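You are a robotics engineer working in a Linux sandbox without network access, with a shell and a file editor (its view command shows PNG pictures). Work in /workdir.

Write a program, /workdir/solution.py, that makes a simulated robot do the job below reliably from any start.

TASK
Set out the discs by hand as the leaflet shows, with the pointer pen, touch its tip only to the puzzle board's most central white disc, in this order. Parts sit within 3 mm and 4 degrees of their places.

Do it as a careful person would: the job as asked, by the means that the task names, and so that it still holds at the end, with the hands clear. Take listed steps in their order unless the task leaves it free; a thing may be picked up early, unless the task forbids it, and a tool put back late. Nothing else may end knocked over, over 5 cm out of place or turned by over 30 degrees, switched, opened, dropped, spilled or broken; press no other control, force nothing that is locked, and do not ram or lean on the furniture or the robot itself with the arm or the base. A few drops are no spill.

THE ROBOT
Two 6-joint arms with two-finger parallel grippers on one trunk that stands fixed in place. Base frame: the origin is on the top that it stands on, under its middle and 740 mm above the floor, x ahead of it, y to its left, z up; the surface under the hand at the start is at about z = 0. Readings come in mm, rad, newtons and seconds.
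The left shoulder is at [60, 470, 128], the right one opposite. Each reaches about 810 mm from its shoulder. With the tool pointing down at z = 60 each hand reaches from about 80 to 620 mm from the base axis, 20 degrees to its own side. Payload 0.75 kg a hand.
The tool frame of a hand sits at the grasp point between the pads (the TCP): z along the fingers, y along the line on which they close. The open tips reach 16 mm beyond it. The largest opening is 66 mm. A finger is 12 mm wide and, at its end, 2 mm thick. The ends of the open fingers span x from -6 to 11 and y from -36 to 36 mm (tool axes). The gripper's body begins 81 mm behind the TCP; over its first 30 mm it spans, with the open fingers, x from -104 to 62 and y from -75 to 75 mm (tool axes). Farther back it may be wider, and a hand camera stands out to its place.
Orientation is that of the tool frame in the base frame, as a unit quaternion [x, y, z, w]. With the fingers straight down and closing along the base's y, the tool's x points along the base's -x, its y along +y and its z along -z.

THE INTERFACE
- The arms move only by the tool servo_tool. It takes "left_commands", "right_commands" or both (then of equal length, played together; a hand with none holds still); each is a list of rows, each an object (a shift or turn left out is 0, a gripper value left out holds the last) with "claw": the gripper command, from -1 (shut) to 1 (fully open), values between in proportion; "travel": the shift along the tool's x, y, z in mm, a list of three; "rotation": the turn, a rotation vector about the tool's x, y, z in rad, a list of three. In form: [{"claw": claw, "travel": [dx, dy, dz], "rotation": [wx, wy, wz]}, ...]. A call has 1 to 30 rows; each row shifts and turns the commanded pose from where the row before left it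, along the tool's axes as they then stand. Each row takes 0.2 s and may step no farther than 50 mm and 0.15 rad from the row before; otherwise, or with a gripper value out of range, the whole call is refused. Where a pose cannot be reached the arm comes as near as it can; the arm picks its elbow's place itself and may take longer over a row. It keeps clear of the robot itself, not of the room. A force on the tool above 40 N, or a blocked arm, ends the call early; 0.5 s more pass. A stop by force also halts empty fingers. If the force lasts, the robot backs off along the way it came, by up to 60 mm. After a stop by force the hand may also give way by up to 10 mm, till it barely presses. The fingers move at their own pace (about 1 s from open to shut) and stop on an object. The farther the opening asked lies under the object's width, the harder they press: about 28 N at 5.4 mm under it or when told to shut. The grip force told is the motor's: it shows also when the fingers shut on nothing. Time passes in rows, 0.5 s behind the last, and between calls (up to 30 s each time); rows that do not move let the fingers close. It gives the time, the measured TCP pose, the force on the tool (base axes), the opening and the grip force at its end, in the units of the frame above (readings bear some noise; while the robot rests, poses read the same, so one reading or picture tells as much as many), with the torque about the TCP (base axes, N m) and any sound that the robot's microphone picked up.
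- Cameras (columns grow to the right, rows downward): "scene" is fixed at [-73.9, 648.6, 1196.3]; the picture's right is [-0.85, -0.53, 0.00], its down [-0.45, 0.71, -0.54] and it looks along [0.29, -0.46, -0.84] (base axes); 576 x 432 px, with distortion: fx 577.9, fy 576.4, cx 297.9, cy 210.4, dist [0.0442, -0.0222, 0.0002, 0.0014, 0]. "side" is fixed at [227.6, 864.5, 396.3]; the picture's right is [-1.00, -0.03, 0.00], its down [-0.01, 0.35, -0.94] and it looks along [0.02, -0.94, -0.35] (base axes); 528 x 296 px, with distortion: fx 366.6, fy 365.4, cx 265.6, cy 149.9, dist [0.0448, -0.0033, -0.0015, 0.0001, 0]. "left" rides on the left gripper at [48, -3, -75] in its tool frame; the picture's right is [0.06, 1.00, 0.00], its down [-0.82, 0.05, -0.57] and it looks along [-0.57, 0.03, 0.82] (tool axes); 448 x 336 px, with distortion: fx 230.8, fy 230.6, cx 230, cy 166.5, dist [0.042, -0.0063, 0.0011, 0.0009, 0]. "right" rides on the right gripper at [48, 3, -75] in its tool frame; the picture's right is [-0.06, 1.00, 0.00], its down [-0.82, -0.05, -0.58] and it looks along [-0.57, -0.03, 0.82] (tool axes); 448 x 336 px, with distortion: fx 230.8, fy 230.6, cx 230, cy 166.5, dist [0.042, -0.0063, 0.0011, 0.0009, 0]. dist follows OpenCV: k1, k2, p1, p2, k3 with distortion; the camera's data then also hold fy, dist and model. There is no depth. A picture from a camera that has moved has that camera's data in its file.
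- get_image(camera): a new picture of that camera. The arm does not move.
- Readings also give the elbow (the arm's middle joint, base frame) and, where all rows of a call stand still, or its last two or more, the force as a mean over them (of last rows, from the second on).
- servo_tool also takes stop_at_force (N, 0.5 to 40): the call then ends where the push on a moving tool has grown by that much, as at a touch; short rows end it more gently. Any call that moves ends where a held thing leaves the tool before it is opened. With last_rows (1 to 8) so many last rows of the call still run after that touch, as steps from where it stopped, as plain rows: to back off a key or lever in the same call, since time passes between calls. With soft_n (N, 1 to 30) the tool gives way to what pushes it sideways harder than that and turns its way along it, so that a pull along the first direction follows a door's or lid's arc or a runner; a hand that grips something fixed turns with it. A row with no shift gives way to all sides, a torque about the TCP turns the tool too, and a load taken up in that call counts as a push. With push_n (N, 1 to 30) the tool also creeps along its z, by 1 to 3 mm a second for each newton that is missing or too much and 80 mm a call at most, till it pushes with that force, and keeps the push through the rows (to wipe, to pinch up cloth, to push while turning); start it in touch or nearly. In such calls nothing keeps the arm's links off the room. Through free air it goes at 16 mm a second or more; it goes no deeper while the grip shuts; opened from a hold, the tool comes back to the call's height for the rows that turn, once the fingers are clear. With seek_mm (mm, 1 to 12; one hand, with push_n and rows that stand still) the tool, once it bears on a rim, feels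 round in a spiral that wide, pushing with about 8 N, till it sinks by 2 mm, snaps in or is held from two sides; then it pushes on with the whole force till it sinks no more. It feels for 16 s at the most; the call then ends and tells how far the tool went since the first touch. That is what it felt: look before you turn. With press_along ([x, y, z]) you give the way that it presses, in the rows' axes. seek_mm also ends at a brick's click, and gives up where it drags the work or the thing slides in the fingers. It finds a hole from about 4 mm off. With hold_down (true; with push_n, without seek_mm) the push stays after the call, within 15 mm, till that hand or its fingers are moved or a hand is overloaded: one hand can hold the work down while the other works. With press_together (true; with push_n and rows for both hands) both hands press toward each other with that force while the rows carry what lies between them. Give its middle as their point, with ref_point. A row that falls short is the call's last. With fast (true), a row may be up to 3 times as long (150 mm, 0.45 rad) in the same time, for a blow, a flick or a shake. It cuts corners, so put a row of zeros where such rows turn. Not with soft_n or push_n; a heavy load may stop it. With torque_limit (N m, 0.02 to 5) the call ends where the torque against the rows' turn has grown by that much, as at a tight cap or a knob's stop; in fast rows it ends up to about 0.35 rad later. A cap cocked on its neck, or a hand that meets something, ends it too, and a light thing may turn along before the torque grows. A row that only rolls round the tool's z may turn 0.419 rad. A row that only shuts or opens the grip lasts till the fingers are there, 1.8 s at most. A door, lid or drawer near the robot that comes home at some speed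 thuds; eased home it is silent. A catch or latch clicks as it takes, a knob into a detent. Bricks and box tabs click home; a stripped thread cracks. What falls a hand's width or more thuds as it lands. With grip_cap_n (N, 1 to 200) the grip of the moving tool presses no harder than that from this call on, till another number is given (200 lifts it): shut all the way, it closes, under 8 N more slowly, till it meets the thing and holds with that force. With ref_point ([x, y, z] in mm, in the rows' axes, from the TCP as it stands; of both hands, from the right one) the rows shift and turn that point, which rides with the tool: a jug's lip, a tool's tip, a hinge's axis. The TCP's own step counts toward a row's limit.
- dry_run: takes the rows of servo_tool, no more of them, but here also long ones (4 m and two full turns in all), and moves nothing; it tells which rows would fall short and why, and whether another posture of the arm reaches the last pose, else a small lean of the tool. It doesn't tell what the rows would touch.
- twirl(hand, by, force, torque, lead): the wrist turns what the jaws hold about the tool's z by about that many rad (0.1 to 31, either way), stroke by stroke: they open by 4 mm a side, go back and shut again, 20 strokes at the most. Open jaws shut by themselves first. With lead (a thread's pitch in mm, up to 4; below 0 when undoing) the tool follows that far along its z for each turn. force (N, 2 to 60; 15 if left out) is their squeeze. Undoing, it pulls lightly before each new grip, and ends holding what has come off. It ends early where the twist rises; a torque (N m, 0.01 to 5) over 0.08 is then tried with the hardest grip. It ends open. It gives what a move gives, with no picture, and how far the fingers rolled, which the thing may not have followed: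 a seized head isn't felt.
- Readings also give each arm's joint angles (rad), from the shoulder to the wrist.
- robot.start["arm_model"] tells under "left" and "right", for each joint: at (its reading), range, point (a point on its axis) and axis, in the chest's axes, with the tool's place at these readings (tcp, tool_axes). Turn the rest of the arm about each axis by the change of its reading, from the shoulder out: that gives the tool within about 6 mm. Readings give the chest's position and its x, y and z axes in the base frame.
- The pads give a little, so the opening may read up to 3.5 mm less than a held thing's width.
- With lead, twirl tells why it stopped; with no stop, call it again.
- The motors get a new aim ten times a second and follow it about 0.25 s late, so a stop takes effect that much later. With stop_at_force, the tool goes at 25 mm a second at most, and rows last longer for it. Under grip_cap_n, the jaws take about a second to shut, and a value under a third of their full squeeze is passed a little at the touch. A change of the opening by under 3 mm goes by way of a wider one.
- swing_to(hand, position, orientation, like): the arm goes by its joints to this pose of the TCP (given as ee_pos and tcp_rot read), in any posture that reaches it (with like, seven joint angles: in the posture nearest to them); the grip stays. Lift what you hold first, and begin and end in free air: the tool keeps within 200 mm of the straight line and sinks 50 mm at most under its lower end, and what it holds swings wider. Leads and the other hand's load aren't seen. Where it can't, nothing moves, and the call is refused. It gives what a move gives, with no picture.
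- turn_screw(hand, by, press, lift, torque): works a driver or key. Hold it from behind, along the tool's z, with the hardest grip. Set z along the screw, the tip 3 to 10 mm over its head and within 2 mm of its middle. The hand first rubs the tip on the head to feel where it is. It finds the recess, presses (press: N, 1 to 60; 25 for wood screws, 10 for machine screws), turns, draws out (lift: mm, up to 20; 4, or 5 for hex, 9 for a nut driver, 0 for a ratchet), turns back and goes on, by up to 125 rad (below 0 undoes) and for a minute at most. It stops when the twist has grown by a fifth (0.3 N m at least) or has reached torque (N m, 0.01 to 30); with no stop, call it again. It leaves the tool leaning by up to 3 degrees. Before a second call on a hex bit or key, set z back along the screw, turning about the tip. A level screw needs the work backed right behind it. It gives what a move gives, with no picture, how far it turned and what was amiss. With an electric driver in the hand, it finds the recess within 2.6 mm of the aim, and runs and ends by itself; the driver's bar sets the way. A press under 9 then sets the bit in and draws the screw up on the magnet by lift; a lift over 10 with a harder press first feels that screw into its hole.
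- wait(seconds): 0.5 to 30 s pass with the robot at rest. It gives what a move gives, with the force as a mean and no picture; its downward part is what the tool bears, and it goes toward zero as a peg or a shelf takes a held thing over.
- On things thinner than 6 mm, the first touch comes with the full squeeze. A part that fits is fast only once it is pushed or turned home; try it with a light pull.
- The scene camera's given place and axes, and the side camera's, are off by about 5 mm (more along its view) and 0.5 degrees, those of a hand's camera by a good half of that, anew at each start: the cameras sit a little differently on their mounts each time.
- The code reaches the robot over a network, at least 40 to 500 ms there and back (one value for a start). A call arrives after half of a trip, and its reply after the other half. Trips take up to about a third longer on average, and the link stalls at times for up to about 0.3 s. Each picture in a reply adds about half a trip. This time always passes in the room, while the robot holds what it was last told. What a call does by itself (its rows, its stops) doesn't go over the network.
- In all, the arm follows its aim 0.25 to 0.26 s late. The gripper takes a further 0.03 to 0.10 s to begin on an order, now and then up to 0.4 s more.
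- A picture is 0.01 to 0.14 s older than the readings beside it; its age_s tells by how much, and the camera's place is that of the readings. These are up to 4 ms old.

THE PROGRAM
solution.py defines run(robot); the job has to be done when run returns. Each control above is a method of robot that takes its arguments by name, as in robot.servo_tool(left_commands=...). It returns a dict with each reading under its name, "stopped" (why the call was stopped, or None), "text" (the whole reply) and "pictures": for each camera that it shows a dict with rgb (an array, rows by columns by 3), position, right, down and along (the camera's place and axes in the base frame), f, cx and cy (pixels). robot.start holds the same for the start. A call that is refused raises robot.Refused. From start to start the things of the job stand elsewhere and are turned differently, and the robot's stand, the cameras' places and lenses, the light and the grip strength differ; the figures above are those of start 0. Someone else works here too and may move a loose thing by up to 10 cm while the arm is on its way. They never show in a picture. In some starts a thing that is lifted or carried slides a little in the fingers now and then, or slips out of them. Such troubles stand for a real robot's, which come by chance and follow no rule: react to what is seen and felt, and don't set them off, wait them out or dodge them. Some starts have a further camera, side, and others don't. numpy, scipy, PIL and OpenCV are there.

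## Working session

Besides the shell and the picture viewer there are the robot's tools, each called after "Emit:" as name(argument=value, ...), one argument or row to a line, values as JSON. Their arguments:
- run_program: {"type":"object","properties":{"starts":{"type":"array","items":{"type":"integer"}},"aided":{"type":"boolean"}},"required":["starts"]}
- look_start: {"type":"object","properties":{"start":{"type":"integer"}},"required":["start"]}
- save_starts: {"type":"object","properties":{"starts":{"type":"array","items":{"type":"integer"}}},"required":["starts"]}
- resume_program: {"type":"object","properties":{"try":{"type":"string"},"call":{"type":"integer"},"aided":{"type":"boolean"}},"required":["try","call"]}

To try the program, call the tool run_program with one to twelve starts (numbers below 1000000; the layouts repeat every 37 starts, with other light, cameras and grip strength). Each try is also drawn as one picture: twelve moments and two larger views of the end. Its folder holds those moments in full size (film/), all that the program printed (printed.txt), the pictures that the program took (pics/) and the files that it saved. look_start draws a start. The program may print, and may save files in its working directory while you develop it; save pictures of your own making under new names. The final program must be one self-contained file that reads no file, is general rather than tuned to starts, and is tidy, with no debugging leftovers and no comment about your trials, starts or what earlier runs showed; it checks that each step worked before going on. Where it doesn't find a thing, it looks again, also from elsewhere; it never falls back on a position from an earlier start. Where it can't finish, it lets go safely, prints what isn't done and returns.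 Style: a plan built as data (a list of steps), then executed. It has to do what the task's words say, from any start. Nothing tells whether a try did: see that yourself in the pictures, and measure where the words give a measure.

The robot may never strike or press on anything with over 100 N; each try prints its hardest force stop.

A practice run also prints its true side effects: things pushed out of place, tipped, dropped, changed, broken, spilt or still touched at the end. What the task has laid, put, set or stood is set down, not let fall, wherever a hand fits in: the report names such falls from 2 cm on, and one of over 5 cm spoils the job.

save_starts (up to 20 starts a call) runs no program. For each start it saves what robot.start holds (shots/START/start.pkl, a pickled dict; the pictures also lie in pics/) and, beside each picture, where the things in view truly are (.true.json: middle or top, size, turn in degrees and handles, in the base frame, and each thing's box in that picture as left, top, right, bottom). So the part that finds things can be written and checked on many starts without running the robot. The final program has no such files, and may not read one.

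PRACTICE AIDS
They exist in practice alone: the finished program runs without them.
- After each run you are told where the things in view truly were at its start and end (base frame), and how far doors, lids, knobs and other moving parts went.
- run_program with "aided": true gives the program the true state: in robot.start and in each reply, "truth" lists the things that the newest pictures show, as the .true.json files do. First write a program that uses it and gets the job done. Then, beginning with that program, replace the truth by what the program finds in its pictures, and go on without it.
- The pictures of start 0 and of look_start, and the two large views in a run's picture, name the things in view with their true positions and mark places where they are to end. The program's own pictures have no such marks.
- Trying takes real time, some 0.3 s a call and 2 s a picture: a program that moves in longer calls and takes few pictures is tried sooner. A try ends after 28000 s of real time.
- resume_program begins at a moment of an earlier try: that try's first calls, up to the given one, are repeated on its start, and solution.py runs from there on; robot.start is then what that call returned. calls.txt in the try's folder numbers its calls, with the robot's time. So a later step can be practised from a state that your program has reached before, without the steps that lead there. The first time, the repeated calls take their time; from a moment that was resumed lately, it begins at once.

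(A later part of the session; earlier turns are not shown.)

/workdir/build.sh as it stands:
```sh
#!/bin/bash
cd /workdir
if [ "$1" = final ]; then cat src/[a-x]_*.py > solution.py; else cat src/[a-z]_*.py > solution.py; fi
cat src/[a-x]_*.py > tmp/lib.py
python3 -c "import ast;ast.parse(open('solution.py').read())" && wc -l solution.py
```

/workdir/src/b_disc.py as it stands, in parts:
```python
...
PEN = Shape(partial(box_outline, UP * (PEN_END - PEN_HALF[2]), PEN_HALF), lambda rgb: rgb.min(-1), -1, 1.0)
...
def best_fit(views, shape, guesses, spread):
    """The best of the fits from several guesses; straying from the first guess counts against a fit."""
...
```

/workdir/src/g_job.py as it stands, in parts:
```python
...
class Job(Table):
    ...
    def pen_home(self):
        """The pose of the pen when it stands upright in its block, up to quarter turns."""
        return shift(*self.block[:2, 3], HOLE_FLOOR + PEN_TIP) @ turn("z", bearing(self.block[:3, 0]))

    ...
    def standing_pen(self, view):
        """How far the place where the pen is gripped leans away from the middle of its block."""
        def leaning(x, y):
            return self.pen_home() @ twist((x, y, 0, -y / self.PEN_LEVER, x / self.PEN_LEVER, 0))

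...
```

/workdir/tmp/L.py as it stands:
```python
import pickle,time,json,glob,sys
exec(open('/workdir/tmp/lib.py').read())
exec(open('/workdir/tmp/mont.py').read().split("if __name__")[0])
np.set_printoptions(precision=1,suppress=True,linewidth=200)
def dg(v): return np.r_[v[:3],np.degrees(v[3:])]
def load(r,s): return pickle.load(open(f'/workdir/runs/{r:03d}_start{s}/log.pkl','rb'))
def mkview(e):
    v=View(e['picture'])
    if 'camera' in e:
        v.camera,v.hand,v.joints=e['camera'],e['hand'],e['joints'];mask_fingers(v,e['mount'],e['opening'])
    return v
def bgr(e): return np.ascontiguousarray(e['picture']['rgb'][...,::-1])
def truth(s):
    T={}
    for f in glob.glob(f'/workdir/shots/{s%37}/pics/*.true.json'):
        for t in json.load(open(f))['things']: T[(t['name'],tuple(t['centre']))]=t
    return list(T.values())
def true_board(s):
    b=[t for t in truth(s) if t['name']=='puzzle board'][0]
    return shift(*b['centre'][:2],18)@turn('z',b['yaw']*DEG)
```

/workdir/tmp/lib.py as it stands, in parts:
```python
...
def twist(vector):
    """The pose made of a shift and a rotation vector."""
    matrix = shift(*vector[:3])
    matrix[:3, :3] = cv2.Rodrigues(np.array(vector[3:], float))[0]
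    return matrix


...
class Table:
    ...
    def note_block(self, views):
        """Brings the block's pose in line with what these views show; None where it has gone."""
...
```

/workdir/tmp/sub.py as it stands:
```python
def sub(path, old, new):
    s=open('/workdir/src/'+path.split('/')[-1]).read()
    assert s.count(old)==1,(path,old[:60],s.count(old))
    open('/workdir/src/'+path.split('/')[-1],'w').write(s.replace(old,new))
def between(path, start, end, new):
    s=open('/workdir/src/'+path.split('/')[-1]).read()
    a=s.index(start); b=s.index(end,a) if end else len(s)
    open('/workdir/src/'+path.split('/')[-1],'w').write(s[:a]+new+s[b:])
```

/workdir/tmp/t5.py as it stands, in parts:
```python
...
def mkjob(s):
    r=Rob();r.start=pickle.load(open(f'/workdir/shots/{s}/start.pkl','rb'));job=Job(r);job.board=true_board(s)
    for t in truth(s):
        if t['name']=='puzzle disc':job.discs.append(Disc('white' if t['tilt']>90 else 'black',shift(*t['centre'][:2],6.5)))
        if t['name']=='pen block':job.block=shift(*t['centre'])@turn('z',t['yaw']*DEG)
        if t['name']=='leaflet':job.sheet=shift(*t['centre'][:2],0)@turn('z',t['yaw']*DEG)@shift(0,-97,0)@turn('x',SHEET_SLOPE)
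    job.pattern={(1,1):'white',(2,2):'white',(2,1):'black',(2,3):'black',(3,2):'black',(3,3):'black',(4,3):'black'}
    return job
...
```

Emit:
run_program(
  starts=[1034,1000,1006,1008,1009,1013,1015,1016,1017,1018],
)

```text
start 1034: the program ran to its end; ended at 523 s after 407 calls; force stops 0; side effects: none; picture: runs/018_start1034/film.png
truly, at the start (base frame, mm): puzzle board middle [245.0, -80.0, 9.0], turned -89.0 degrees; puzzle disc middle [-3.0, -248.0, 7.0], turned -106.0 degrees; puzzle disc middle [156.0, 162.0, 7.0], turned -137.0 degrees; puzzle disc middle [224.0, 234.0, 7.0], turned -69.0 degrees; puzzle disc middle [208.0, -469.0, 7.0], turned 163.0 degrees; puzzle disc middle [235.0, 152.0, 7.0], turned -7.0 degrees; puzzle disc middle [218.0, -318.0, 7.0], turned 17.0 degrees; puzzle disc middle [28.0, 156.0, 7.0], turned 117.0 degrees; pointer pen middle [281.0, -435.0, 76.0], turned -83.0 degrees; pen block middle [282.0, -430.0, 29.0], turned -83.0 degrees; leaflet middle [560.0, -111.0, 133.0], turned -94.0 degrees
truly, at the end (base frame, mm): puzzle board middle [245.0, -80.0, 9.0], turned -89.0 degrees; puzzle disc middle [273.0, -52.0, 19.0], turned -149.0 degrees; puzzle disc middle [274.0, -106.0, 19.0], turned 16.0 degrees; puzzle disc middle [325.0, 3.0, 19.0], turned -75.0 degrees; puzzle disc middle [221.0, -161.0, 19.0], turned -120.0 degrees; puzzle disc middle [325.0, -51.0, 19.0], turned 5.0 degrees; puzzle disc middle [218.0, -108.0, 19.0], turned 25.0 degrees; puzzle disc middle [218.0, -53.0, 19.0], turned 167.0 degrees; pointer pen middle [281.0, -435.0, 76.0], turned -83.0 degrees; pen block middle [282.0, -430.0, 29.0], turned -83.0 degrees; leaflet middle [560.0, -111.0, 133.0],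 turned -94.0 degrees
Trying to set a black disc on d3: the left hand has not yet seated the disc.
n[:3, :3]
  File "solution.py", line 1455, in standing_pen
    pose, quality = best_fit([view], PEN, guesses, (3, 3, 0.5, 0.02, 0.02, 0.06))
  File "solution.py", line 481, in best_fit
    return max((fit_shape(views, shape, guess, spread) for guess in guesses), key=merit)
  File "solution.py", line 478, in merit
    astray = untwist(inv(guesses[0]) @ fit[0])
TypeError: 'itertools.starmap' object is not subscriptable
calls 407 cpu 23

start 1000: the program ran to its end; ended at 473 s after 342 calls; force stops 0; side effects: none; picture: runs/018_start1000/film.png
truly, at the start (base frame, mm): puzzle board middle [302.0, 61.0, 9.0], turned -92.0 degrees; puzzle disc middle [204.0, -187.0, 7.0], turned -88.0 degrees; puzzle disc middle [73.0, 208.0, 7.0], turned -119.0 degrees; puzzle disc middle [251.0, 319.0, 7.0], turned -75.0 degrees; puzzle disc middle [358.0, -351.0, 7.0], turned 107.0 degrees; puzzle disc middle [337.0, 343.0, 7.0], turned 18.0 degrees; puzzle disc middle [341.0, -216.0, 7.0], turned -81.0 degrees; puzzle disc middle [185.0, 488.0, 7.0], turned -29.0 degrees; pointer pen middle [459.0, -271.0, 76.0], turned -92.0 degrees; pen block middle [461.0, -266.0, 29.0], turned -92.0 degrees; leaflet middle [634.0, 148.0, 133.0], turned -95.0 degrees
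truly, at the end (base frame, mm): puzzle board middle [302.0, 62.0, 9.0], turned -92.0 degrees; puzzle disc middle [330.0, 88.0, 19.0], turned 107.0 degrees; puzzle disc middle [275.0, 36.0, 19.0], turned -64.0 degrees; puzzle disc middle [387.0, 139.0, 19.0], turned -82.0 degrees; puzzle disc middle [272.0, -18.0, 19.0], turned 165.0 degrees; puzzle disc middle [385.0, 85.0, 19.0], turned -6.0 degrees; puzzle disc middle [328.0, 33.0, 19.0], turned -62.0 degrees; puzzle disc middle [276.0, 90.0, 19.0], turned -68.0 degrees; pointer pen middle [459.0, -271.0, 76.0], turned -92.0 degrees; pen block middle [461.0, -266.0, 29.0], turned -92.0 degrees
n[:3, :3]
  File "solution.py", line 1455, in standing_pen
    pose, quality = best_fit([view], PEN, guesses, (3, 3, 0.5, 0.02, 0.02, 0.06))
  File "solution.py", line 481, in best_fit
    return max((fit_shape(views, shape, guess, spread) for guess in guesses), key=merit)
  File "solution.py", line 478, in merit
    astray = untwist(inv(guesses[0]) @ fit[0])
TypeError: 'itertools.starmap' object is not subscriptable
calls 342 cpu 20

start 1006: the program ran to its end; ended at 663 s after 373 calls; force stops 0; side effects: none; picture: runs/018_start1006/film.png
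truly, at the start (base frame, mm): puzzle board middle [408.0, 33.0, 9.0], turned -90.0 degrees; puzzle disc middle [157.0, -148.0, 7.0], turned -111.0 degrees; puzzle disc middle [164.0, 306.0, 7.0], turned 172.0 degrees; puzzle disc middle [312.0, 253.0, 7.0], turned -97.0 degrees; puzzle disc middle [361.0, -315.0, 7.0], turned 125.0 degrees; puzzle disc middle [476.0, 304.0, 7.0], turned -105.0 degrees; puzzle disc middle [300.0, -198.0, 7.0], turned 61.0 degrees; puzzle disc middle [252.0, 271.0, 7.0], turned 174.0 degrees; pointer pen middle [459.0, -287.0, 76.0], turned -104.0 degrees; pen block middle [462.0, -282.0, 29.0], turned -104.0 degrees; leaflet middle [713.0, 4.0, 133.0], turned -89.0 degrees
truly, at the end (base frame, mm): puzzle board middle [408.0, 33.0, 9.0], turned -90.0 degrees; puzzle disc middle [434.0, 59.0, 19.0], turned 64.0 degrees; puzzle disc middle [380.0, 7.0, 19.0], turned 173.0 degrees; puzzle disc middle [489.0, 114.0, 19.0], turned -82.0 degrees; puzzle disc middle [434.0, 5.0, 19.0], turned 118.0 degrees; puzzle disc middle [488.0, 60.0, 19.0], turned -126.0 degrees; puzzle disc middle [379.0, -48.0, 19.0], turned 64.0 degrees; puzzle disc middle [380.0, 61.0, 19.0], turned 169.0 degrees; pointer pen middle [459.0, -287.0, 76.0], turned -104.0 degrees; pen block middle [462.0, -282.0, 29.0], turned -104.0 degrees; leaflet middle [713.0, 4.0, 133.0], turned -89.0 degrees
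n[:3, :3]
  File "solution.py", line 1455, in standing_pen
    pose, quality = best_fit([view], PEN, guesses, (3, 3, 0.5, 0.02, 0.02, 0.06))
  File "solution.py", line 481, in best_fit
    return max((fit_shape(views, shape, guess, spread) for guess in guesses), key=merit)
  File "solution.py", line 478, in merit
    astray = untwist(inv(guesses[0]) @ fit[0])
TypeError: 'itertools.starmap' object is not subscriptable
calls 373 cpu 20

start 1008: the program ran to its end; ended at 497 s after 361 calls; force stops 0; side effects: none; picture: runs/018_start1008/film.png
truly, at the start (base frame, mm): puzzle board middle [359.0, 60.0, 9.0], turned -92.0 degrees; puzzle disc middle [174.0, -190.0, 7.0], turned -54.0 degrees; puzzle disc middle [120.0, 269.0, 7.0], turned 100.0 degrees; puzzle disc middle [387.0, 414.0, 7.0], turned -62.0 degrees; puzzle disc middle [122.0, -295.0, 7.0], turned 104.0 degrees; puzzle disc middle [452.0, 285.0, 7.0], turned 5.0 degrees; puzzle disc middle [287.0, -200.0, 7.0], turned -162.0 degrees; puzzle disc middle [180.0, 387.0, 7.0], turned -161.0 degrees; pointer pen middle [392.0, -349.0, 76.0], turned -121.0 degrees; pen block middle [396.0, -346.0, 29.0], turned -121.0 degrees; leaflet middle [685.0, 32.0, 133.0], turned -83.0 degrees
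truly, at the end (base frame, mm): puzzle board middle [359.0, 60.0, 9.0], turned -92.0 degrees; puzzle disc middle [386.0, 86.0, 19.0], turned 133.0 degrees; puzzle disc middle [330.0, 34.0, 19.0], turned 116.0 degrees; puzzle disc middle [442.0, 139.0, 19.0], turned -94.0 degrees; puzzle disc middle [328.0, -20.0, 19.0], turned 92.0 degrees; puzzle disc middle [440.0, 84.0, 19.0], turned 0.0 degrees; puzzle disc middle [384.0, 32.0, 19.0], turned -154.0 degrees; puzzle disc middle [333.0, 89.0, 19.0], turned -166.0 degrees; pointer pen middle [392.0, -349.0, 76.0], turned -121.0 degrees; pen block middle [396.0, -346.0, 29.0], turned -121.0 degrees
n[:3, :3]
  File "solution.py", line 1455, in standing_pen
    pose, quality = best_fit([view], PEN, guesses, (3, 3, 0.5, 0.02, 0.02, 0.06))
  File "solution.py", line 481, in best_fit
    return max((fit_shape(views, shape, guess, spread) for guess in guesses), key=merit)
  File "solution.py", line 478, in merit
    astray = untwist(inv(guesses[0]) @ fit[0])
TypeError: 'itertools.starmap' object is not subscriptable
calls 361 cpu 19

start 1009: the program ran to its end; ended at 531 s after 347 calls; force stops 0; side effects: none; picture: runs/018_start1009/film.png
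truly, at the start (base frame, mm): puzzle board middle [310.0, 72.0, 9.0], turned -88.0 degrees; puzzle disc middle [188.0, -192.0, 7.0], turned -71.0 degrees; puzzle disc middle [230.0, 309.0, 7.0], turned -116.0 degrees; puzzle disc middle [156.0, 351.0, 7.0], turned -117.0 degrees; puzzle disc middle [216.0, -347.0, 7.0], turned -119.0 degrees; puzzle disc middle [370.0, 372.0, 7.0], turned -66.0 degrees; puzzle disc middle [374.0, -167.0, 7.0], turned -137.0 degrees; puzzle disc middle [256.0, 422.0, 7.0], turned -163.0 degrees; pointer pen middle [355.0, -260.0, 76.0], turned -73.0 degrees; pen block middle [355.0, -255.0, 29.0], turned -73.0 degrees; leaflet middle [631.0, 102.0, 133.0], turned -96.0 degrees
truly, at the end (base frame, mm): puzzle board middle [310.0, 72.0, 9.0], turned -88.0 degrees; puzzle disc middle [336.0, 99.0, 19.0], turned 123.0 degrees; puzzle disc middle [282.0, 98.0, 19.0], turned -116.0 degrees; puzzle disc middle [389.0, 155.0, 19.0], turned -79.0 degrees; puzzle disc middle [284.0, -10.0, 19.0], turned -93.0 degrees; puzzle disc middle [390.0, 100.0, 19.0], turned -96.0 degrees; puzzle disc middle [283.0, 43.0, 19.0], turned -40.0 degrees; puzzle disc middle [337.0, 46.0, 19.0], turned 153.0 degrees; pointer pen middle [355.0, -260.0, 76.0], turned -73.0 degrees; pen block middle [355.0, -255.0, 29.0], turned -73.0 degrees
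n[:3, :3]
  File "solution.py", line 1455, in standing_pen
    pose, quality = best_fit([view], PEN, guesses, (3, 3, 0.5, 0.02, 0.02, 0.06))
  File "solution.py", line 481, in best_fit
    return max((fit_shape(views, shape, guess, spread) for guess in guesses), key=merit)
  File "solution.py", line 478, in merit
    astray = untwist(inv(guesses[0]) @ fit[0])
TypeError: 'itertools.starmap' object is not subscriptable
calls 347 cpu 20

start 1013: the program ran to its end; ended at 537 s after 351 calls; force stops 0; side effects: none; picture: runs/018_start1013/film.png
truly, at the start (base frame, mm): puzzle board middle [296.0, 76.0, 9.0], turned -93.0 degrees; puzzle disc middle [233.0, -168.0, 7.0], turned -103.0 degrees; puzzle disc middle [292.0, 335.0, 7.0], turned 67.0 degrees; puzzle disc middle [388.0, 447.0, 7.0], turned -72.0 degrees; puzzle disc middle [116.0, -202.0, 7.0], turned 165.0 degrees; puzzle disc middle [387.0, 337.0, 7.0], turned 15.0 degrees; puzzle disc middle [393.0, -168.0, 7.0], turned -90.0 degrees; puzzle disc middle [220.0, 476.0, 7.0], turned 121.0 degrees; pointer pen middle [366.0, -277.0, 76.0], turned -108.0 degrees; pen block middle [369.0, -272.0, 29.0], turned -108.0 degrees; leaflet middle [624.0, 182.0, 133.0], turned -86.0 degrees
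truly, at the end (base frame, mm): puzzle board middle [296.0, 76.0, 9.0], turned -93.0 degrees; puzzle disc middle [323.0, 101.0, 19.0], turned 60.0 degrees; puzzle disc middle [270.0, 104.0, 19.0], turned 51.0 degrees; puzzle disc middle [380.0, 154.0, 19.0], turned -109.0 degrees; puzzle disc middle [266.0, -3.0, 19.0], turned 154.0 degrees; puzzle disc middle [378.0, 99.0, 19.0], turned -6.0 degrees; puzzle disc middle [321.0, 48.0, 19.0], turned -70.0 degrees; puzzle disc middle [267.0, 50.0, 19.0], turned 71.0 degrees; pointer pen middle [366.0, -277.0, 76.0], turned -108.0 degrees; pen block middle [369.0, -272.0, 29.0], turned -108.0 degrees
n[:3, :3]
  File "solution.py", line 1455, in standing_pen
    pose, quality = best_fit([view], PEN, guesses, (3, 3, 0.5, 0.02, 0.02, 0.06))
  File "solution.py", line 481, in best_fit
    return max((fit_shape(views, shape, guess, spread) for guess in guesses), key=merit)
  File "solution.py", line 478, in merit
    astray = untwist(inv(guesses[0]) @ fit[0])
TypeError: 'itertools.starmap' object is not subscriptable
calls 351 cpu 21

start 1015: the program ran to its end; ended at 604 s after 387 calls; force stops 0; side effects: none; picture: runs/018_start1015/film.png
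truly, at the start (base frame, mm): puzzle board middle [304.0, 94.0, 9.0], turned -96.0 degrees; puzzle disc middle [158.0, -163.0, 7.0], turned -74.0 degrees; puzzle disc middle [135.0, 339.0, 7.0], turned -138.0 degrees; puzzle disc middle [315.0, 458.0, 7.0], turned -85.0 degrees; puzzle disc middle [238.0, -286.0, 7.0], turned -91.0 degrees; puzzle disc middle [452.0, 386.0, 7.0], turned 119.0 degrees; puzzle disc middle [247.0, -142.0, 7.0], turned -83.0 degrees; puzzle disc middle [288.0, 400.0, 7.0], turned 3.0 degrees; pointer pen middle [459.0, -293.0, 76.0], turned -56.0 degrees; pen block middle [457.0, -288.0, 29.0], turned -56.0 degrees; leaflet middle [631.0, 150.0, 133.0], turned -92.0 degrees
truly, at the end (base frame, mm): puzzle board middle [304.0, 94.0, 9.0], turned -96.0 degrees; puzzle disc middle [335.0, 117.0, 19.0], turned 111.0 degrees; puzzle disc middle [275.0, 69.0, 19.0], turned -111.0 degrees; puzzle disc middle [394.0, 165.0, 19.0], turned -141.0 degrees; puzzle disc middle [328.0, 63.0, 19.0], turned -72.0 degrees; puzzle disc middle [388.0, 111.0, 19.0], turned 83.0 degrees; puzzle disc middle [269.0, 16.0, 19.0], turned -77.0 degrees; puzzle disc middle [280.0, 123.0, 19.0], turned -37.0 degrees; pointer pen middle [459.0, -293.0, 76.0], turned -56.0 degrees; pen block middle [457.0, -288.0, 29.0], turned -56.0 degrees
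Trying to set a white disc on c3: the right hand has not yet seated the disc.
n[:3, :3]
  File "solution.py", line 1455, in standing_pen
    pose, quality = best_fit([view], PEN, guesses, (3, 3, 0.5, 0.02, 0.02, 0.06))
  File "solution.py", line 481, in best_fit
    return max((fit_shape(views, shape, guess, spread) for guess in guesses), key=merit)
  File "solution.py", line 478, in merit
    astray = untwist(inv(guesses[0]) @ fit[0])
TypeError: 'itertools.starmap' object is not subscriptable
calls 387 cpu 20

start 1016: the program ran to its end; ended at 531 s after 371 calls; force stops 0; side effects: none; picture: runs/018_start1016/film.png
truly, at the start (base frame, mm): puzzle board middle [311.0, 25.0, 9.0], turned -88.0 degrees; puzzle disc middle [83.0, -209.0, 7.0], turned -60.0 degrees; puzzle disc middle [145.0, 271.0, 7.0], turned 2.0 degrees; puzzle disc middle [299.0, 374.0, 7.0], turned -57.0 degrees; puzzle disc middle [90.0, -287.0, 7.0], turned -40.0 degrees; puzzle disc middle [397.0, 289.0, 7.0], turned -1.0 degrees; puzzle disc middle [188.0, -239.0, 7.0], turned 11.0 degrees; puzzle disc middle [198.0, 354.0, 7.0], turned -105.0 degrees; pointer pen middle [365.0, -230.0, 76.0], turned -76.0 degrees; leaflet middle [621.0, 31.0, 133.0], turned -91.0 degrees; pen block middle [365.0, -225.0, 29.0], turned -76.0 degrees
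truly, at the end (base frame, mm): puzzle board middle [311.0, 25.0, 9.0], turned -88.0 degrees; puzzle disc middle [336.0, 54.0, 19.0], turned -85.0 degrees; puzzle disc middle [282.0, 52.0, 19.0], turned 22.0 degrees; puzzle disc middle [389.0, 109.0, 19.0], turned -84.0 degrees; puzzle disc middle [285.0, -3.0, 19.0], turned -74.0 degrees; puzzle disc middle [392.0, 55.0, 19.0], turned -9.0 degrees; puzzle disc middle [286.0, -57.0, 19.0], turned 11.0 degrees; puzzle disc middle [338.0, 0.0, 19.0], turned -123.0 degrees; pointer pen middle [365.0, -230.0, 76.0], turned -76.0 degrees; pen block middle [365.0, -225.0, 29.0], turned -76.0 degrees; leaflet middle [621.0, 31.0, 133.0], turned -91.0 degrees
n[:3, :3]
  File "solution.py", line 1455, in standing_pen
    pose, quality = best_fit([view], PEN, guesses, (3, 3, 0.5, 0.02, 0.02, 0.06))
  File "solution.py", line 481, in best_fit
    return max((fit_shape(views, shape, guess, spread) for guess in guesses), key=merit)
  File "solution.py", line 478, in merit
    astray = untwist(inv(guesses[0]) @ fit[0])
TypeError: 'itertools.starmap' object is not subscriptable
calls 371 cpu 20

start 1017: the program ran to its end; ended at 461 s after 350 calls; force stops 0; side effects: none; picture: runs/018_start1017/film.png
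truly, at the start (base frame, mm): puzzle board middle [343.0, 86.0, 9.0], turned -89.0 degrees; puzzle disc middle [170.0, -161.0, 7.0], turned -78.0 degrees; puzzle disc middle [304.0, 340.0, 7.0], turned 1.0 degrees; puzzle disc middle [345.0, 464.0, 7.0], turned -128.0 degrees; puzzle disc middle [91.0, -272.0, 7.0], turned -21.0 degrees; puzzle disc middle [442.0, 347.0, 7.0], turned 44.0 degrees; puzzle disc middle [312.0, -167.0, 7.0], turned 178.0 degrees; puzzle disc middle [36.0, 336.0, 7.0], turned 164.0 degrees; pointer pen middle [227.0, -247.0, 76.0], turned -87.0 degrees; pen block middle [229.0, -242.0, 29.0], turned -87.0 degrees; leaflet middle [662.0, 94.0, 133.0], turned -87.0 degrees
truly, at the end (base frame, mm): puzzle board middle [343.0, 86.0, 9.0], turned -89.0 degrees; puzzle disc middle [370.0, 113.0, 19.0], turned 77.0 degrees; puzzle disc middle [371.0, 60.0, 19.0], turned -25.0 degrees; puzzle disc middle [422.0, 167.0, 19.0], turned -170.0 degrees; puzzle disc middle [316.0, 57.0, 19.0], turned -53.0 degrees; puzzle disc middle [424.0, 113.0, 19.0], turned 18.0 degrees; puzzle disc middle [317.0, 3.0, 19.0], turned -170.0 degrees; puzzle disc middle [316.0, 113.0, 19.0], turned -136.0 degrees; pointer pen middle [227.0, -247.0, 76.0], turned -87.0 degrees; pen block middle [229.0, -242.0, 29.0], turned -87.0 degrees
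n[:3, :3]
  File "solution.py", line 1455, in standing_pen
    pose, quality = best_fit([view], PEN, guesses, (3, 3, 0.5, 0.02, 0.02, 0.06))
  File "solution.py", line 481, in best_fit
    return max((fit_shape(views, shape, guess, spread) for guess in guesses), key=merit)
  File "solution.py", line 478, in merit
    astray = untwist(inv(guesses[0]) @ fit[0])
TypeError: 'itertools.starmap' object is not subscriptable
calls 350 cpu 19

start 1018: the program ran to its end; ended at 503 s after 379 calls; force stops 0; side effects: none; picture: runs/018_start1018/film.png
truly, at the start (base frame, mm): puzzle board middle [355.0, 91.0, 9.0], turned -90.0 degrees; puzzle disc middle [148.0, -141.0, 7.0], turned -119.0 degrees; puzzle disc middle [30.0, 250.0, 7.0], turned 165.0 degrees; puzzle disc middle [341.0, 393.0, 7.0], turned -120.0 degrees; puzzle disc middle [330.0, -319.0, 7.0], turned 47.0 degrees; puzzle disc middle [388.0, 320.0, 7.0], turned -83.0 degrees; puzzle disc middle [265.0, -175.0, 7.0], turned 44.0 degrees; puzzle disc middle [268.0, 458.0, 7.0], turned 66.0 degrees; pointer pen middle [425.0, -305.0, 76.0], turned -101.0 degrees; pen block middle [427.0, -300.0, 29.0], turned -101.0 degrees
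truly, at the end (base frame, mm): puzzle board middle [355.0, 91.0, 9.0], turned -90.0 degrees; puzzle disc middle [383.0, 119.0, 19.0], turned -82.0 degrees; puzzle disc middle [328.0, 64.0, 19.0], turned -141.0 degrees; puzzle disc middle [436.0, 173.0, 19.0], turned -137.0 degrees; puzzle disc middle [381.0, 64.0, 19.0], turned -168.0 degrees; puzzle disc middle [437.0, 117.0, 19.0], turned -87.0 degrees; puzzle disc middle [328.0, 10.0, 19.0], turned 48.0 degrees; puzzle disc middle [329.0, 118.0, 19.0], turned 30.0 degrees; pointer pen middle [425.0, -305.0, 76.0], turned -101.0 degrees; pen block middle [427.0, -300.0, 29.0], turned -101.0 degrees; leaflet middle [655.0, 48.0, 133.0], turned -89.0 degrees
n[:3, :3]
  File "solution.py", line 1455, in standing_pen
    pose, quality = best_fit([view], PEN, guesses, (3, 3, 0.5, 0.02, 0.02, 0.06))
  File "solution.py", line 481, in best_fit
    return max((fit_shape(views, shape, guess, spread) for guess in guesses), key=merit)
  File "solution.py", line 478, in merit
    astray = untwist(inv(guesses[0]) @ fit[0])
TypeError: 'itertools.starmap' object is not subscriptable
calls 379 cpu 20
```

```bash
cd /workdir && python3 - <<'E'
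exec(open('tmp/sub.py').read())
between('g_job.py','        def leaning(x, y):','        pose, quality = best_fit([view], PEN, guesses','''        guesses = [self.pen_home() @ twist((x, y, 0, -y / self.PEN_LEVER, x / self.PEN_LEVER, 0))
                   for x, y in itertools.product((0, -5, 5, -11, 11), repeat=2)]
''')
E
./build.sh; python3 - <<'E'
__name__='x'
exec(open('tmp/t5.py').read())
def note(*a):
    if a[0]=='pen':print(a[1][:2],round(a[2],2),end=' ')
for s in (1003,1011,1012,1020,1024,1031,1032,1007):
    d=load(17,s);job=mkjob(s%37)
    for e in [e for e in d['log'] if e['kind']=='look' and 'look_at_block' in e['by']][::2]:
        v=mkview(e);job.note_block([v]);job.standing_pen(v)
E
```

```text
1681 solution.py
[-2.4 -4.3] 0.92 [-1.6 -0.6] 1.0 [-2.5 -4. ] 0.84 [6.  0.2] 1.0 [-1.8 -4. ] 0.9 [ 9.1 -1. ] 0.88 [ 4.  -2.7] 0.85 [-4.  5.] 1.0 [-2.5 -3.6] 0.85 [ 7.1 -3.5] 0.86 [-2.4 -4.4] 1.0 [6.9 5.7] 0.95 [-2.1 -3.9] 0.87 [-4.3 -0.1] 0.92 [-2.3 -4.6] 0.92 [8.9 5.8] 1.0 
```

Emit:
run_program(
  starts=[1019,1021,1023,1025,1026,1027,1028,1029,1033,1035,1036,1054],
)

```text
start 1019: the program ran to its end; ended at 586 s after 423 calls; force stops 0; side effects: none; picture: runs/019_start1019/film.png
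truly, at the start (base frame, mm): puzzle board middle [298.0, 84.0, 9.0], turned -90.0 degrees; puzzle disc middle [154.0, -162.0, 7.0], turned -80.0 degrees; puzzle disc middle [184.0, 356.0, 7.0], turned 61.0 degrees; puzzle disc middle [365.0, 393.0, 7.0], turned -86.0 degrees; puzzle disc middle [46.0, -291.0, 7.0], turned -171.0 degrees; puzzle disc middle [424.0, 321.0, 7.0], turned -171.0 degrees; puzzle disc middle [268.0, -213.0, 7.0], turned -81.0 degrees; puzzle disc middle [45.0, 293.0, 7.0], turned 124.0 degrees; pointer pen middle [352.0, -253.0, 76.0], turned -96.0 degrees; pen block middle [354.0, -248.0, 29.0], turned -96.0 degrees; leaflet middle [655.0, 48.0, 133.0], turned -86.0 degrees
truly, at the end (base frame, mm): puzzle board middle [298.0, 84.0, 9.0], turned -90.0 degrees; puzzle disc middle [325.0, 110.0, 19.0], turned 78.0 degrees; puzzle disc middle [326.0, 58.0, 19.0], turned 46.0 degrees; puzzle disc middle [379.0, 164.0, 19.0], turned -115.0 degrees; puzzle disc middle [272.0, 56.0, 19.0], turned 148.0 degrees; puzzle disc middle [379.0, 110.0, 19.0], turned 162.0 degrees; puzzle disc middle [272.0, 3.0, 19.0], turned -141.0 degrees; puzzle disc middle [272.0, 111.0, 19.0], turned 174.0 degrees; pointer pen middle [353.0, -248.0, 76.0], turned -96.0 degrees; pen block middle [354.0, -249.0, 29.0], turned -96.0 degrees
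Done.
calls 423 cpu 22

start 1021: the program ran to its end; ended at 607 s after 405 calls; force stops 0; side effects: none; picture: runs/019_start1021/film.png
truly, at the start (base frame, mm): puzzle board middle [354.0, 30.0, 9.0], turned -89.0 degrees; puzzle disc middle [82.0, -93.0, 7.0], turned -58.0 degrees; puzzle disc middle [275.0, 299.0, 7.0], turned 168.0 degrees; puzzle disc middle [184.0, 331.0, 7.0], turned -110.0 degrees; puzzle disc middle [35.0, -307.0, 7.0], turned -100.0 degrees; puzzle disc middle [441.0, 330.0, 7.0], turned 106.0 degrees; puzzle disc middle [298.0, -217.0, 7.0], turned -133.0 degrees; puzzle disc middle [46.0, 271.0, 7.0], turned -97.0 degrees; pointer pen middle [444.0, -323.0, 76.0], turned -88.0 degrees; pen block middle [446.0, -317.0, 29.0], turned -88.0 degrees; leaflet middle [669.0, 11.0, 133.0], turned -89.0 degrees
truly, at the end (base frame, mm): puzzle board middle [354.0, 30.0, 9.0], turned -89.0 degrees; puzzle disc middle [380.0, 56.0, 19.0], turned -24.0 degrees; puzzle disc middle [381.0, 4.0, 19.0], turned 151.0 degrees; puzzle disc middle [434.0, 113.0, 19.0], turned -107.0 degrees; puzzle disc middle [327.0, 1.0, 19.0], turned -153.0 degrees; puzzle disc middle [435.0, 59.0, 19.0], turned 78.0 degrees; puzzle disc middle [328.0, -52.0, 19.0], turned -123.0 degrees; puzzle disc middle [327.0, 57.0, 19.0], turned -49.0 degrees; pointer pen middle [443.0, -317.0, 76.0], turned -88.0 degrees; pen block middle [445.0, -317.0, 29.0], turned -88.0 degrees
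Done.
calls 405 cpu 21

start 1023: the program ran to its end; ended at 730 s after 437 calls; force stops 0; side effects: none; picture: runs/019_start1023/film.png
truly, at the start (base frame, mm): puzzle board middle [335.0, 72.0, 9.0], turned -91.0 degrees; puzzle disc middle [158.0, -155.0, 7.0], turned -79.0 degrees; puzzle disc middle [13.0, 211.0, 7.0], turned -81.0 degrees; puzzle disc middle [340.0, 395.0, 7.0], turned -83.0 degrees; puzzle disc middle [177.0, -297.0, 7.0], turned -137.0 degrees; puzzle disc middle [256.0, 328.0, 7.0], turned 92.0 degrees; puzzle disc middle [284.0, -163.0, 7.0], turned -100.0 degrees; puzzle disc middle [105.0, 285.0, 7.0], turned 36.0 degrees; pointer pen middle [419.0, -254.0, 76.0], turned -91.0 degrees; pen block middle [420.0, -248.0, 29.0], turned -91.0 degrees; leaflet middle [651.0, 162.0, 133.0], turned -95.0 degrees
truly, at the end (base frame, mm): puzzle board middle [335.0, 72.0, 9.0], turned -91.0 degrees; puzzle disc middle [362.0, 97.0, 19.0], turned 74.0 degrees; puzzle disc middle [308.0, 46.0, 19.0], turned -23.0 degrees; puzzle disc middle [418.0, 150.0, 19.0], turned -107.0 degrees; puzzle disc middle [306.0, -8.0, 19.0], turned -128.0 degrees; puzzle disc middle [417.0, 96.0, 19.0], turned 83.0 degrees; puzzle disc middle [361.0, 43.0, 19.0], turned -95.0 degrees; puzzle disc middle [309.0, 99.0, 19.0], turned 77.0 degrees; pointer pen middle [422.0, -248.0, 76.0], turned -91.0 degrees; pen block middle [419.0, -249.0, 29.0], turned -91.0 degrees
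Trying to set a black disc on e4: the right hand has not yet seated the disc.
Done.
calls 437 cpu 23

start 1025: the program ran to its end; ended at 669 s after 408 calls; force stops 0; side effects: none; picture: runs/019_start1025/film.png
truly, at the start (base frame, mm): puzzle board middle [267.0, 38.0, 9.0], turned -83.0 degrees; puzzle disc middle [247.0, -284.0, 7.0], turned -71.0 degrees; puzzle disc middle [160.0, 343.0, 7.0], turned -27.0 degrees; puzzle disc middle [330.0, 379.0, 7.0], turned -122.0 degrees; puzzle disc middle [129.0, -354.0, 7.0], turned 92.0 degrees; puzzle disc middle [243.0, 354.0, 7.0], turned 80.0 degrees; puzzle disc middle [207.0, -212.0, 7.0], turned 29.0 degrees; puzzle disc middle [318.0, 499.0, 7.0], turned 94.0 degrees; pointer pen middle [352.0, -342.0, 76.0], turned -88.0 degrees; pen block middle [354.0, -337.0, 29.0], turned -88.0 degrees
truly, at the end (base frame, mm): puzzle board middle [267.0, 38.0, 9.0], turned -83.0 degrees; puzzle disc middle [290.0, 67.0, 19.0], turned -50.0 degrees; puzzle disc middle [238.0, 62.0, 19.0], turned -13.0 degrees; puzzle disc middle [338.0, 127.0, 19.0], turned -154.0 degrees; puzzle disc middle [243.0, 7.0, 19.0], turned 87.0 degrees; puzzle disc middle [297.0, 15.0, 19.0], turned 50.0 degrees; puzzle disc middle [250.0, -45.0, 19.0], turned 35.0 degrees; puzzle disc middle [345.0, 73.0, 19.0], turned 48.0 degrees; pointer pen middle [353.0, -341.0, 76.0], turned -88.0 degrees; pen block middle [353.0, -337.0, 29.0], turned -88.0 degrees
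Done.
calls 408 cpu 21

start 1026: the program ran to its end; ended at 565 s after 430 calls; force stops 0; side effects: none; picture: runs/019_start1026/film.png
truly, at the start (base frame, mm): puzzle board middle [339.0, 63.0, 9.0], turned -90.0 degrees; puzzle disc middle [224.0, -173.0, 7.0], turned -80.0 degrees; puzzle disc middle [93.0, 277.0, 7.0], turned -38.0 degrees; puzzle disc middle [268.0, 407.0, 7.0], turned -96.0 degrees; puzzle disc middle [168.0, -289.0, 7.0], turned -134.0 degrees; puzzle disc middle [348.0, 312.0, 7.0], turned -2.0 degrees; puzzle disc middle [305.0, -210.0, 7.0], turned -2.0 degrees; puzzle disc middle [162.0, 350.0, 7.0], turned 126.0 degrees; pointer pen middle [433.0, -263.0, 76.0], turned -82.0 degrees; pen block middle [434.0, -258.0, 29.0], turned -82.0 degrees; leaflet middle [665.0, 103.0, 133.0], turned -92.0 degrees
truly, at the end (base frame, mm): puzzle board middle [339.0, 63.0, 9.0], turned -90.0 degrees; puzzle disc middle [366.0, 89.0, 19.0], turned 87.0 degrees; puzzle disc middle [312.0, 91.0, 19.0], turned 2.0 degrees; puzzle disc middle [421.0, 144.0, 19.0], turned -122.0 degrees; puzzle disc middle [311.0, 36.0, 19.0], turned -143.0 degrees; puzzle disc middle [421.0, 89.0, 19.0], turned -19.0 degrees; puzzle disc middle [311.0, -18.0, 19.0], turned 13.0 degrees; puzzle disc middle [366.0, 37.0, 19.0], turned 153.0 degrees; pointer pen middle [429.0, -264.0, 76.0], turned -82.0 degrees; pen block middle [431.0, -259.0, 29.0], turned -82.0 degrees
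Done.
calls 430 cpu 22

start 1027: the program ran to its end; ended at 644 s after 405 calls; force stops 0; side effects: none; picture: runs/019_start1027/film.png
truly, at the start (base frame, mm): puzzle board middle [345.0, 80.0, 9.0], turned -90.0 degrees; puzzle disc middle [89.0, -76.0, 7.0], turned -57.0 degrees; puzzle disc middle [51.0, 179.0, 7.0], turned -81.0 degrees; puzzle disc middle [315.0, 407.0, 7.0], turned -112.0 degrees; puzzle disc middle [143.0, -197.0, 7.0], turned -142.0 degrees; puzzle disc middle [434.0, 306.0, 7.0], turned 43.0 degrees; puzzle disc middle [227.0, -158.0, 7.0], turned 52.0 degrees; puzzle disc middle [-21.0, 237.0, 7.0], turned -44.0 degrees; pointer pen middle [286.0, -270.0, 76.0], turned -121.0 degrees; pen block middle [289.0, -266.0, 29.0], turned -121.0 degrees; leaflet middle [660.0, 188.0, 133.0], turned -91.0 degrees
truly, at the end (base frame, mm): puzzle board middle [343.0, 82.0, 9.0], turned -89.0 degrees; puzzle disc middle [370.0, 109.0, 19.0], turned -23.0 degrees; puzzle disc middle [370.0, 56.0, 19.0], turned -43.0 degrees; puzzle disc middle [424.0, 164.0, 19.0], turned -138.0 degrees; puzzle disc middle [316.0, 54.0, 19.0], turned -166.0 degrees; puzzle disc middle [424.0, 110.0, 19.0], turned 53.0 degrees; puzzle disc middle [316.0, 0.0, 19.0], turned 52.0 degrees; puzzle disc middle [316.0, 109.0, 19.0], turned 24.0 degrees; pointer pen middle [286.0, -266.0, 76.0], turned -121.0 degrees; pen block middle [288.0, -268.0, 29.0], turned -121.0 degrees
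Done.
calls 405 cpu 21

start 1028: the program ran to its end; ended at 532 s after 409 calls; force stops 0; side effects: none; picture: runs/019_start1028/film.png
truly, at the start (base frame, mm): puzzle board middle [398.0, 18.0, 9.0], turned -87.0 degrees; puzzle disc middle [140.0, -92.0, 7.0], turned -54.0 degrees; puzzle disc middle [260.0, 258.0, 7.0], turned 55.0 degrees; puzzle disc middle [331.0, 257.0, 7.0], turned -75.0 degrees; puzzle disc middle [173.0, -260.0, 7.0], turned 177.0 degrees; puzzle disc middle [475.0, 350.0, 7.0], turned -97.0 degrees; puzzle disc middle [276.0, -218.0, 7.0], turned -58.0 degrees; puzzle disc middle [329.0, 407.0, 7.0], turned -173.0 degrees; pointer pen middle [429.0, -349.0, 76.0], turned -85.0 degrees; pen block middle [431.0, -344.0, 29.0], turned -85.0 degrees; leaflet middle [709.0, 23.0, 133.0], turned -90.0 degrees
truly, at the end (base frame, mm): puzzle board middle [398.0, 18.0, 9.0], turned -87.0 degrees; puzzle disc middle [424.0, 47.0, 19.0], turned -24.0 degrees; puzzle disc middle [369.0, 43.0, 19.0], turned 62.0 degrees; puzzle disc middle [474.0, 104.0, 19.0], turned -79.0 degrees; puzzle disc middle [372.0, -11.0, 19.0], turned 171.0 degrees; puzzle disc middle [478.0, 51.0, 19.0], turned -127.0 degrees; puzzle disc middle [375.0, -65.0, 19.0], turned -56.0 degrees; puzzle disc middle [427.0, -7.0, 19.0], turned 148.0 degrees; pointer pen middle [428.0, -344.0, 76.0], turned -85.0 degrees; pen block middle [430.0, -344.0, 29.0], turned -85.0 degrees
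Done.
calls 409 cpu 21

start 1029: the program ran to its end; ended at 592 s after 411 calls; force stops 0; side effects: none; picture: runs/019_start1029/film.png
truly, at the start (base frame, mm): puzzle board middle [395.0, -20.0, 9.0], turned -90.0 degrees; puzzle disc middle [149.0, -175.0, 7.0], turned -89.0 degrees; puzzle disc middle [209.0, 264.0, 7.0], turned -81.0 degrees; puzzle disc middle [434.0, 339.0, 7.0], turned -90.0 degrees; puzzle disc middle [220.0, -257.0, 7.0], turned 149.0 degrees; puzzle disc middle [367.0, 210.0, 7.0], turned 139.0 degrees; puzzle disc middle [424.0, -292.0, 7.0], turned -130.0 degrees; puzzle disc middle [330.0, 316.0, 7.0], turned -106.0 degrees; pointer pen middle [529.0, -351.0, 76.0], turned -75.0 degrees; pen block middle [529.0, -345.0, 29.0], turned -75.0 degrees; leaflet middle [698.0, 41.0, 133.0], turned -90.0 degrees
truly, at the end (base frame, mm): puzzle board middle [395.0, -20.0, 9.0], turned -90.0 degrees; puzzle disc middle [422.0, 7.0, 19.0], turned -110.0 degrees; puzzle disc middle [368.0, -47.0, 19.0], turned -85.0 degrees; puzzle disc middle [475.0, 61.0, 19.0], turned -116.0 degrees; puzzle disc middle [367.0, -102.0, 19.0], turned 146.0 degrees; puzzle disc middle [477.0, 8.0, 19.0], turned 132.0 degrees; puzzle disc middle [421.0, -48.0, 19.0], turned -107.0 degrees; puzzle disc middle [367.0, 7.0, 19.0], turned -118.0 degrees; pointer pen middle [532.0, -344.0, 76.0], turned -75.0 degrees; pen block middle [529.0, -346.0, 29.0], turned -75.0 degrees
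Done.
calls 411 cpu 21

start 1033: the program ran to its end; ended at 592 s after 472 calls; force stops 0; side effects: none; picture: runs/019_start1033/film.png
truly, at the start (base frame, mm): puzzle board middle [257.0, 26.0, 9.0], turned -86.0 degrees; puzzle disc middle [81.0, -218.0, 7.0], turned -71.0 degrees; puzzle disc middle [16.0, 316.0, 7.0], turned -46.0 degrees; puzzle disc middle [190.0, 360.0, 7.0], turned -82.0 degrees; puzzle disc middle [160.0, -349.0, 7.0], turned -55.0 degrees; puzzle disc middle [274.0, 280.0, 7.0], turned -126.0 degrees; puzzle disc middle [264.0, -226.0, 7.0], turned 10.0 degrees; puzzle disc middle [289.0, 411.0, 7.0], turned -31.0 degrees; pointer pen middle [358.0, -243.0, 76.0], turned -111.0 degrees; pen block middle [361.0, -238.0, 29.0], turned -111.0 degrees; leaflet middle [618.0, 11.0, 133.0], turned -92.0 degrees
truly, at the end (base frame, mm): puzzle board middle [257.0, 26.0, 9.0], turned -86.0 degrees; puzzle disc middle [282.0, 54.0, 19.0], turned -89.0 degrees; puzzle disc middle [228.0, 51.0, 19.0], turned 21.0 degrees; puzzle disc middle [332.0, 111.0, 19.0], turned -96.0 degrees; puzzle disc middle [231.0, -2.0, 19.0], turned -61.0 degrees; puzzle disc middle [286.0, 1.0, 19.0], turned -149.0 degrees; puzzle disc middle [235.0, -56.0, 19.0], turned -50.0 degrees; puzzle disc middle [337.0, 58.0, 19.0], turned -52.0 degrees; pointer pen middle [363.0, -240.0, 76.0], turned -110.0 degrees; pen block middle [360.0, -240.0, 29.0], turned -111.0 degrees
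Trying to set a white disc on c3: the right hand has not yet seated the disc.
  [427] descend/follow/follow/send stopped=stopped in row 2 (right hand): the held thing left the tool; the commanded pose is now the measured one []
Trying to put the pen back: the right hand was stopped (stopped in row 2 (right hand): the held thing left the tool; the commanded pose is now the measured one).
Done.
calls 472 cpu 24

start 1035: the program ran to its end; ended at 561 s after 444 calls; force stops 0; side effects: none; picture: runs/019_start1035/film.png
truly, at the start (base frame, mm): puzzle board middle [339.0, -21.0, 9.0], turned -92.0 degrees; puzzle disc middle [207.0, -299.0, 7.0], turned -67.0 degrees; puzzle disc middle [190.0, 268.0, 7.0], turned 7.0 degrees; puzzle disc middle [365.0, 349.0, 7.0], turned -101.0 degrees; puzzle disc middle [303.0, -476.0, 7.0], turned -89.0 degrees; puzzle disc middle [405.0, 222.0, 7.0], turned 139.0 degrees; puzzle disc middle [339.0, -304.0, 7.0], turned 113.0 degrees; puzzle disc middle [236.0, 356.0, 7.0], turned 20.0 degrees; pointer pen middle [420.0, -338.0, 76.0], turned -118.0 degrees; pen block middle [424.0, -335.0, 29.0], turned -118.0 degrees; leaflet middle [654.0, -64.0, 133.0], turned -86.0 degrees
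truly, at the end (base frame, mm): puzzle board middle [339.0, -21.0, 9.0], turned -92.0 degrees; puzzle disc middle [367.0, 4.0, 19.0], turned -64.0 degrees; puzzle disc middle [310.0, -46.0, 19.0], turned 0.0 degrees; puzzle disc middle [422.0, 57.0, 19.0], turned -128.0 degrees; puzzle disc middle [308.0, -100.0, 19.0], turned -30.0 degrees; puzzle disc middle [420.0, 3.0, 19.0], turned 122.0 degrees; puzzle disc middle [364.0, -49.0, 19.0], turned 46.0 degrees; puzzle disc middle [312.0, 7.0, 19.0], turned 7.0 degrees; pointer pen middle [418.0, -339.0, 76.0], turned -118.0 degrees; pen block middle [423.0, -336.0, 29.0], turned -118.0 degrees
Trying to take the pen: the pen does not stand in its block.
Trying to put the pen back: the right hand has met something.
Done.
calls 444 cpu 24

start 1036: the program ran to its end; ended at 688 s after 488 calls; force stops 0; side effects: none; picture: runs/019_start1036/film.png
truly, at the start (base frame, mm): puzzle board middle [345.0, 80.0, 9.0], turned -90.0 degrees; puzzle disc middle [258.0, -141.0, 7.0], turned -87.0 degrees; puzzle disc middle [206.0, 313.0, 7.0], turned -112.0 degrees; puzzle disc middle [302.0, 349.0, 7.0], turned -98.0 degrees; puzzle disc middle [212.0, -381.0, 7.0], turned -52.0 degrees; puzzle disc middle [437.0, 331.0, 7.0], turned 118.0 degrees; puzzle disc middle [346.0, -178.0, 7.0], turned -39.0 degrees; puzzle disc middle [46.0, 270.0, 7.0], turned 135.0 degrees; pointer pen middle [336.0, -285.0, 76.0], turned -93.0 degrees; pen block middle [338.0, -280.0, 29.0], turned -93.0 degrees; leaflet middle [664.0, 116.0, 133.0], turned -92.0 degrees
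truly, at the end (base frame, mm): puzzle board middle [342.0, 83.0, 9.0], turned -89.0 degrees; puzzle disc middle [368.0, 110.0, 19.0], turned 66.0 degrees; puzzle disc middle [370.0, 57.0, 19.0], turned -117.0 degrees; puzzle disc middle [422.0, 165.0, 19.0], turned -111.0 degrees; puzzle disc middle [316.0, 56.0, 19.0], turned -68.0 degrees; puzzle disc middle [423.0, 111.0, 19.0], turned 93.0 degrees; puzzle disc middle [316.0, 1.0, 19.0], turned -23.0 degrees; puzzle disc middle [313.0, 109.0, 19.0], turned -171.0 degrees; pointer pen middle [341.0, -280.0, 76.0], turned -93.0 degrees; pen block middle [337.0, -280.0, 29.0], turned -93.0 degrees
Trying to set a white disc on b2: the left hand has not yet seated the disc.
Done.
calls 488 cpu 24

start 1054: the program ran to its end; ended at 652 s after 483 calls; force stops 0; side effects: none; picture: runs/019_start1054/film.png
truly, at the start (base frame, mm): puzzle board middle [343.0, 86.0, 9.0], turned -89.0 degrees; puzzle disc middle [170.0, -161.0, 7.0], turned -78.0 degrees; puzzle disc middle [304.0, 340.0, 7.0], turned 1.0 degrees; puzzle disc middle [345.0, 464.0, 7.0], turned -128.0 degrees; puzzle disc middle [91.0, -272.0, 7.0], turned -21.0 degrees; puzzle disc middle [442.0, 347.0, 7.0], turned 44.0 degrees; puzzle disc middle [312.0, -167.0, 7.0], turned 178.0 degrees; puzzle disc middle [36.0, 336.0, 7.0], turned 164.0 degrees; pointer pen middle [227.0, -247.0, 76.0], turned -87.0 degrees; pen block middle [229.0, -242.0, 29.0], turned -87.0 degrees; leaflet middle [662.0, 94.0, 133.0], turned -87.0 degrees
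truly, at the end (base frame, mm): puzzle board middle [343.0, 86.0, 9.0], turned -89.0 degrees; puzzle disc middle [369.0, 113.0, 19.0], turned 79.0 degrees; puzzle disc middle [370.0, 58.0, 19.0], turned -25.0 degrees; puzzle disc middle [423.0, 167.0, 19.0], turned -166.0 degrees; puzzle disc middle [316.0, 57.0, 19.0], turned -53.0 degrees; puzzle disc middle [424.0, 113.0, 19.0], turned 18.0 degrees; puzzle disc middle [317.0, 3.0, 19.0], turned -171.0 degrees; puzzle disc middle [316.0, 112.0, 19.0], turned -138.0 degrees; pointer pen middle [228.0, -256.0, 76.0], turned -89.0 degrees; pen block middle [225.0, -257.0, 29.0], turned -89.0 degrees
Trying to put the pen back: the right hand has met something.
Trying to put the pen back: the right hand has met something.
Trying to put the pen back: the right hand has met something.
Trying to put the pen back: the right hand has met something.
Done.
calls 483 cpu 25
```

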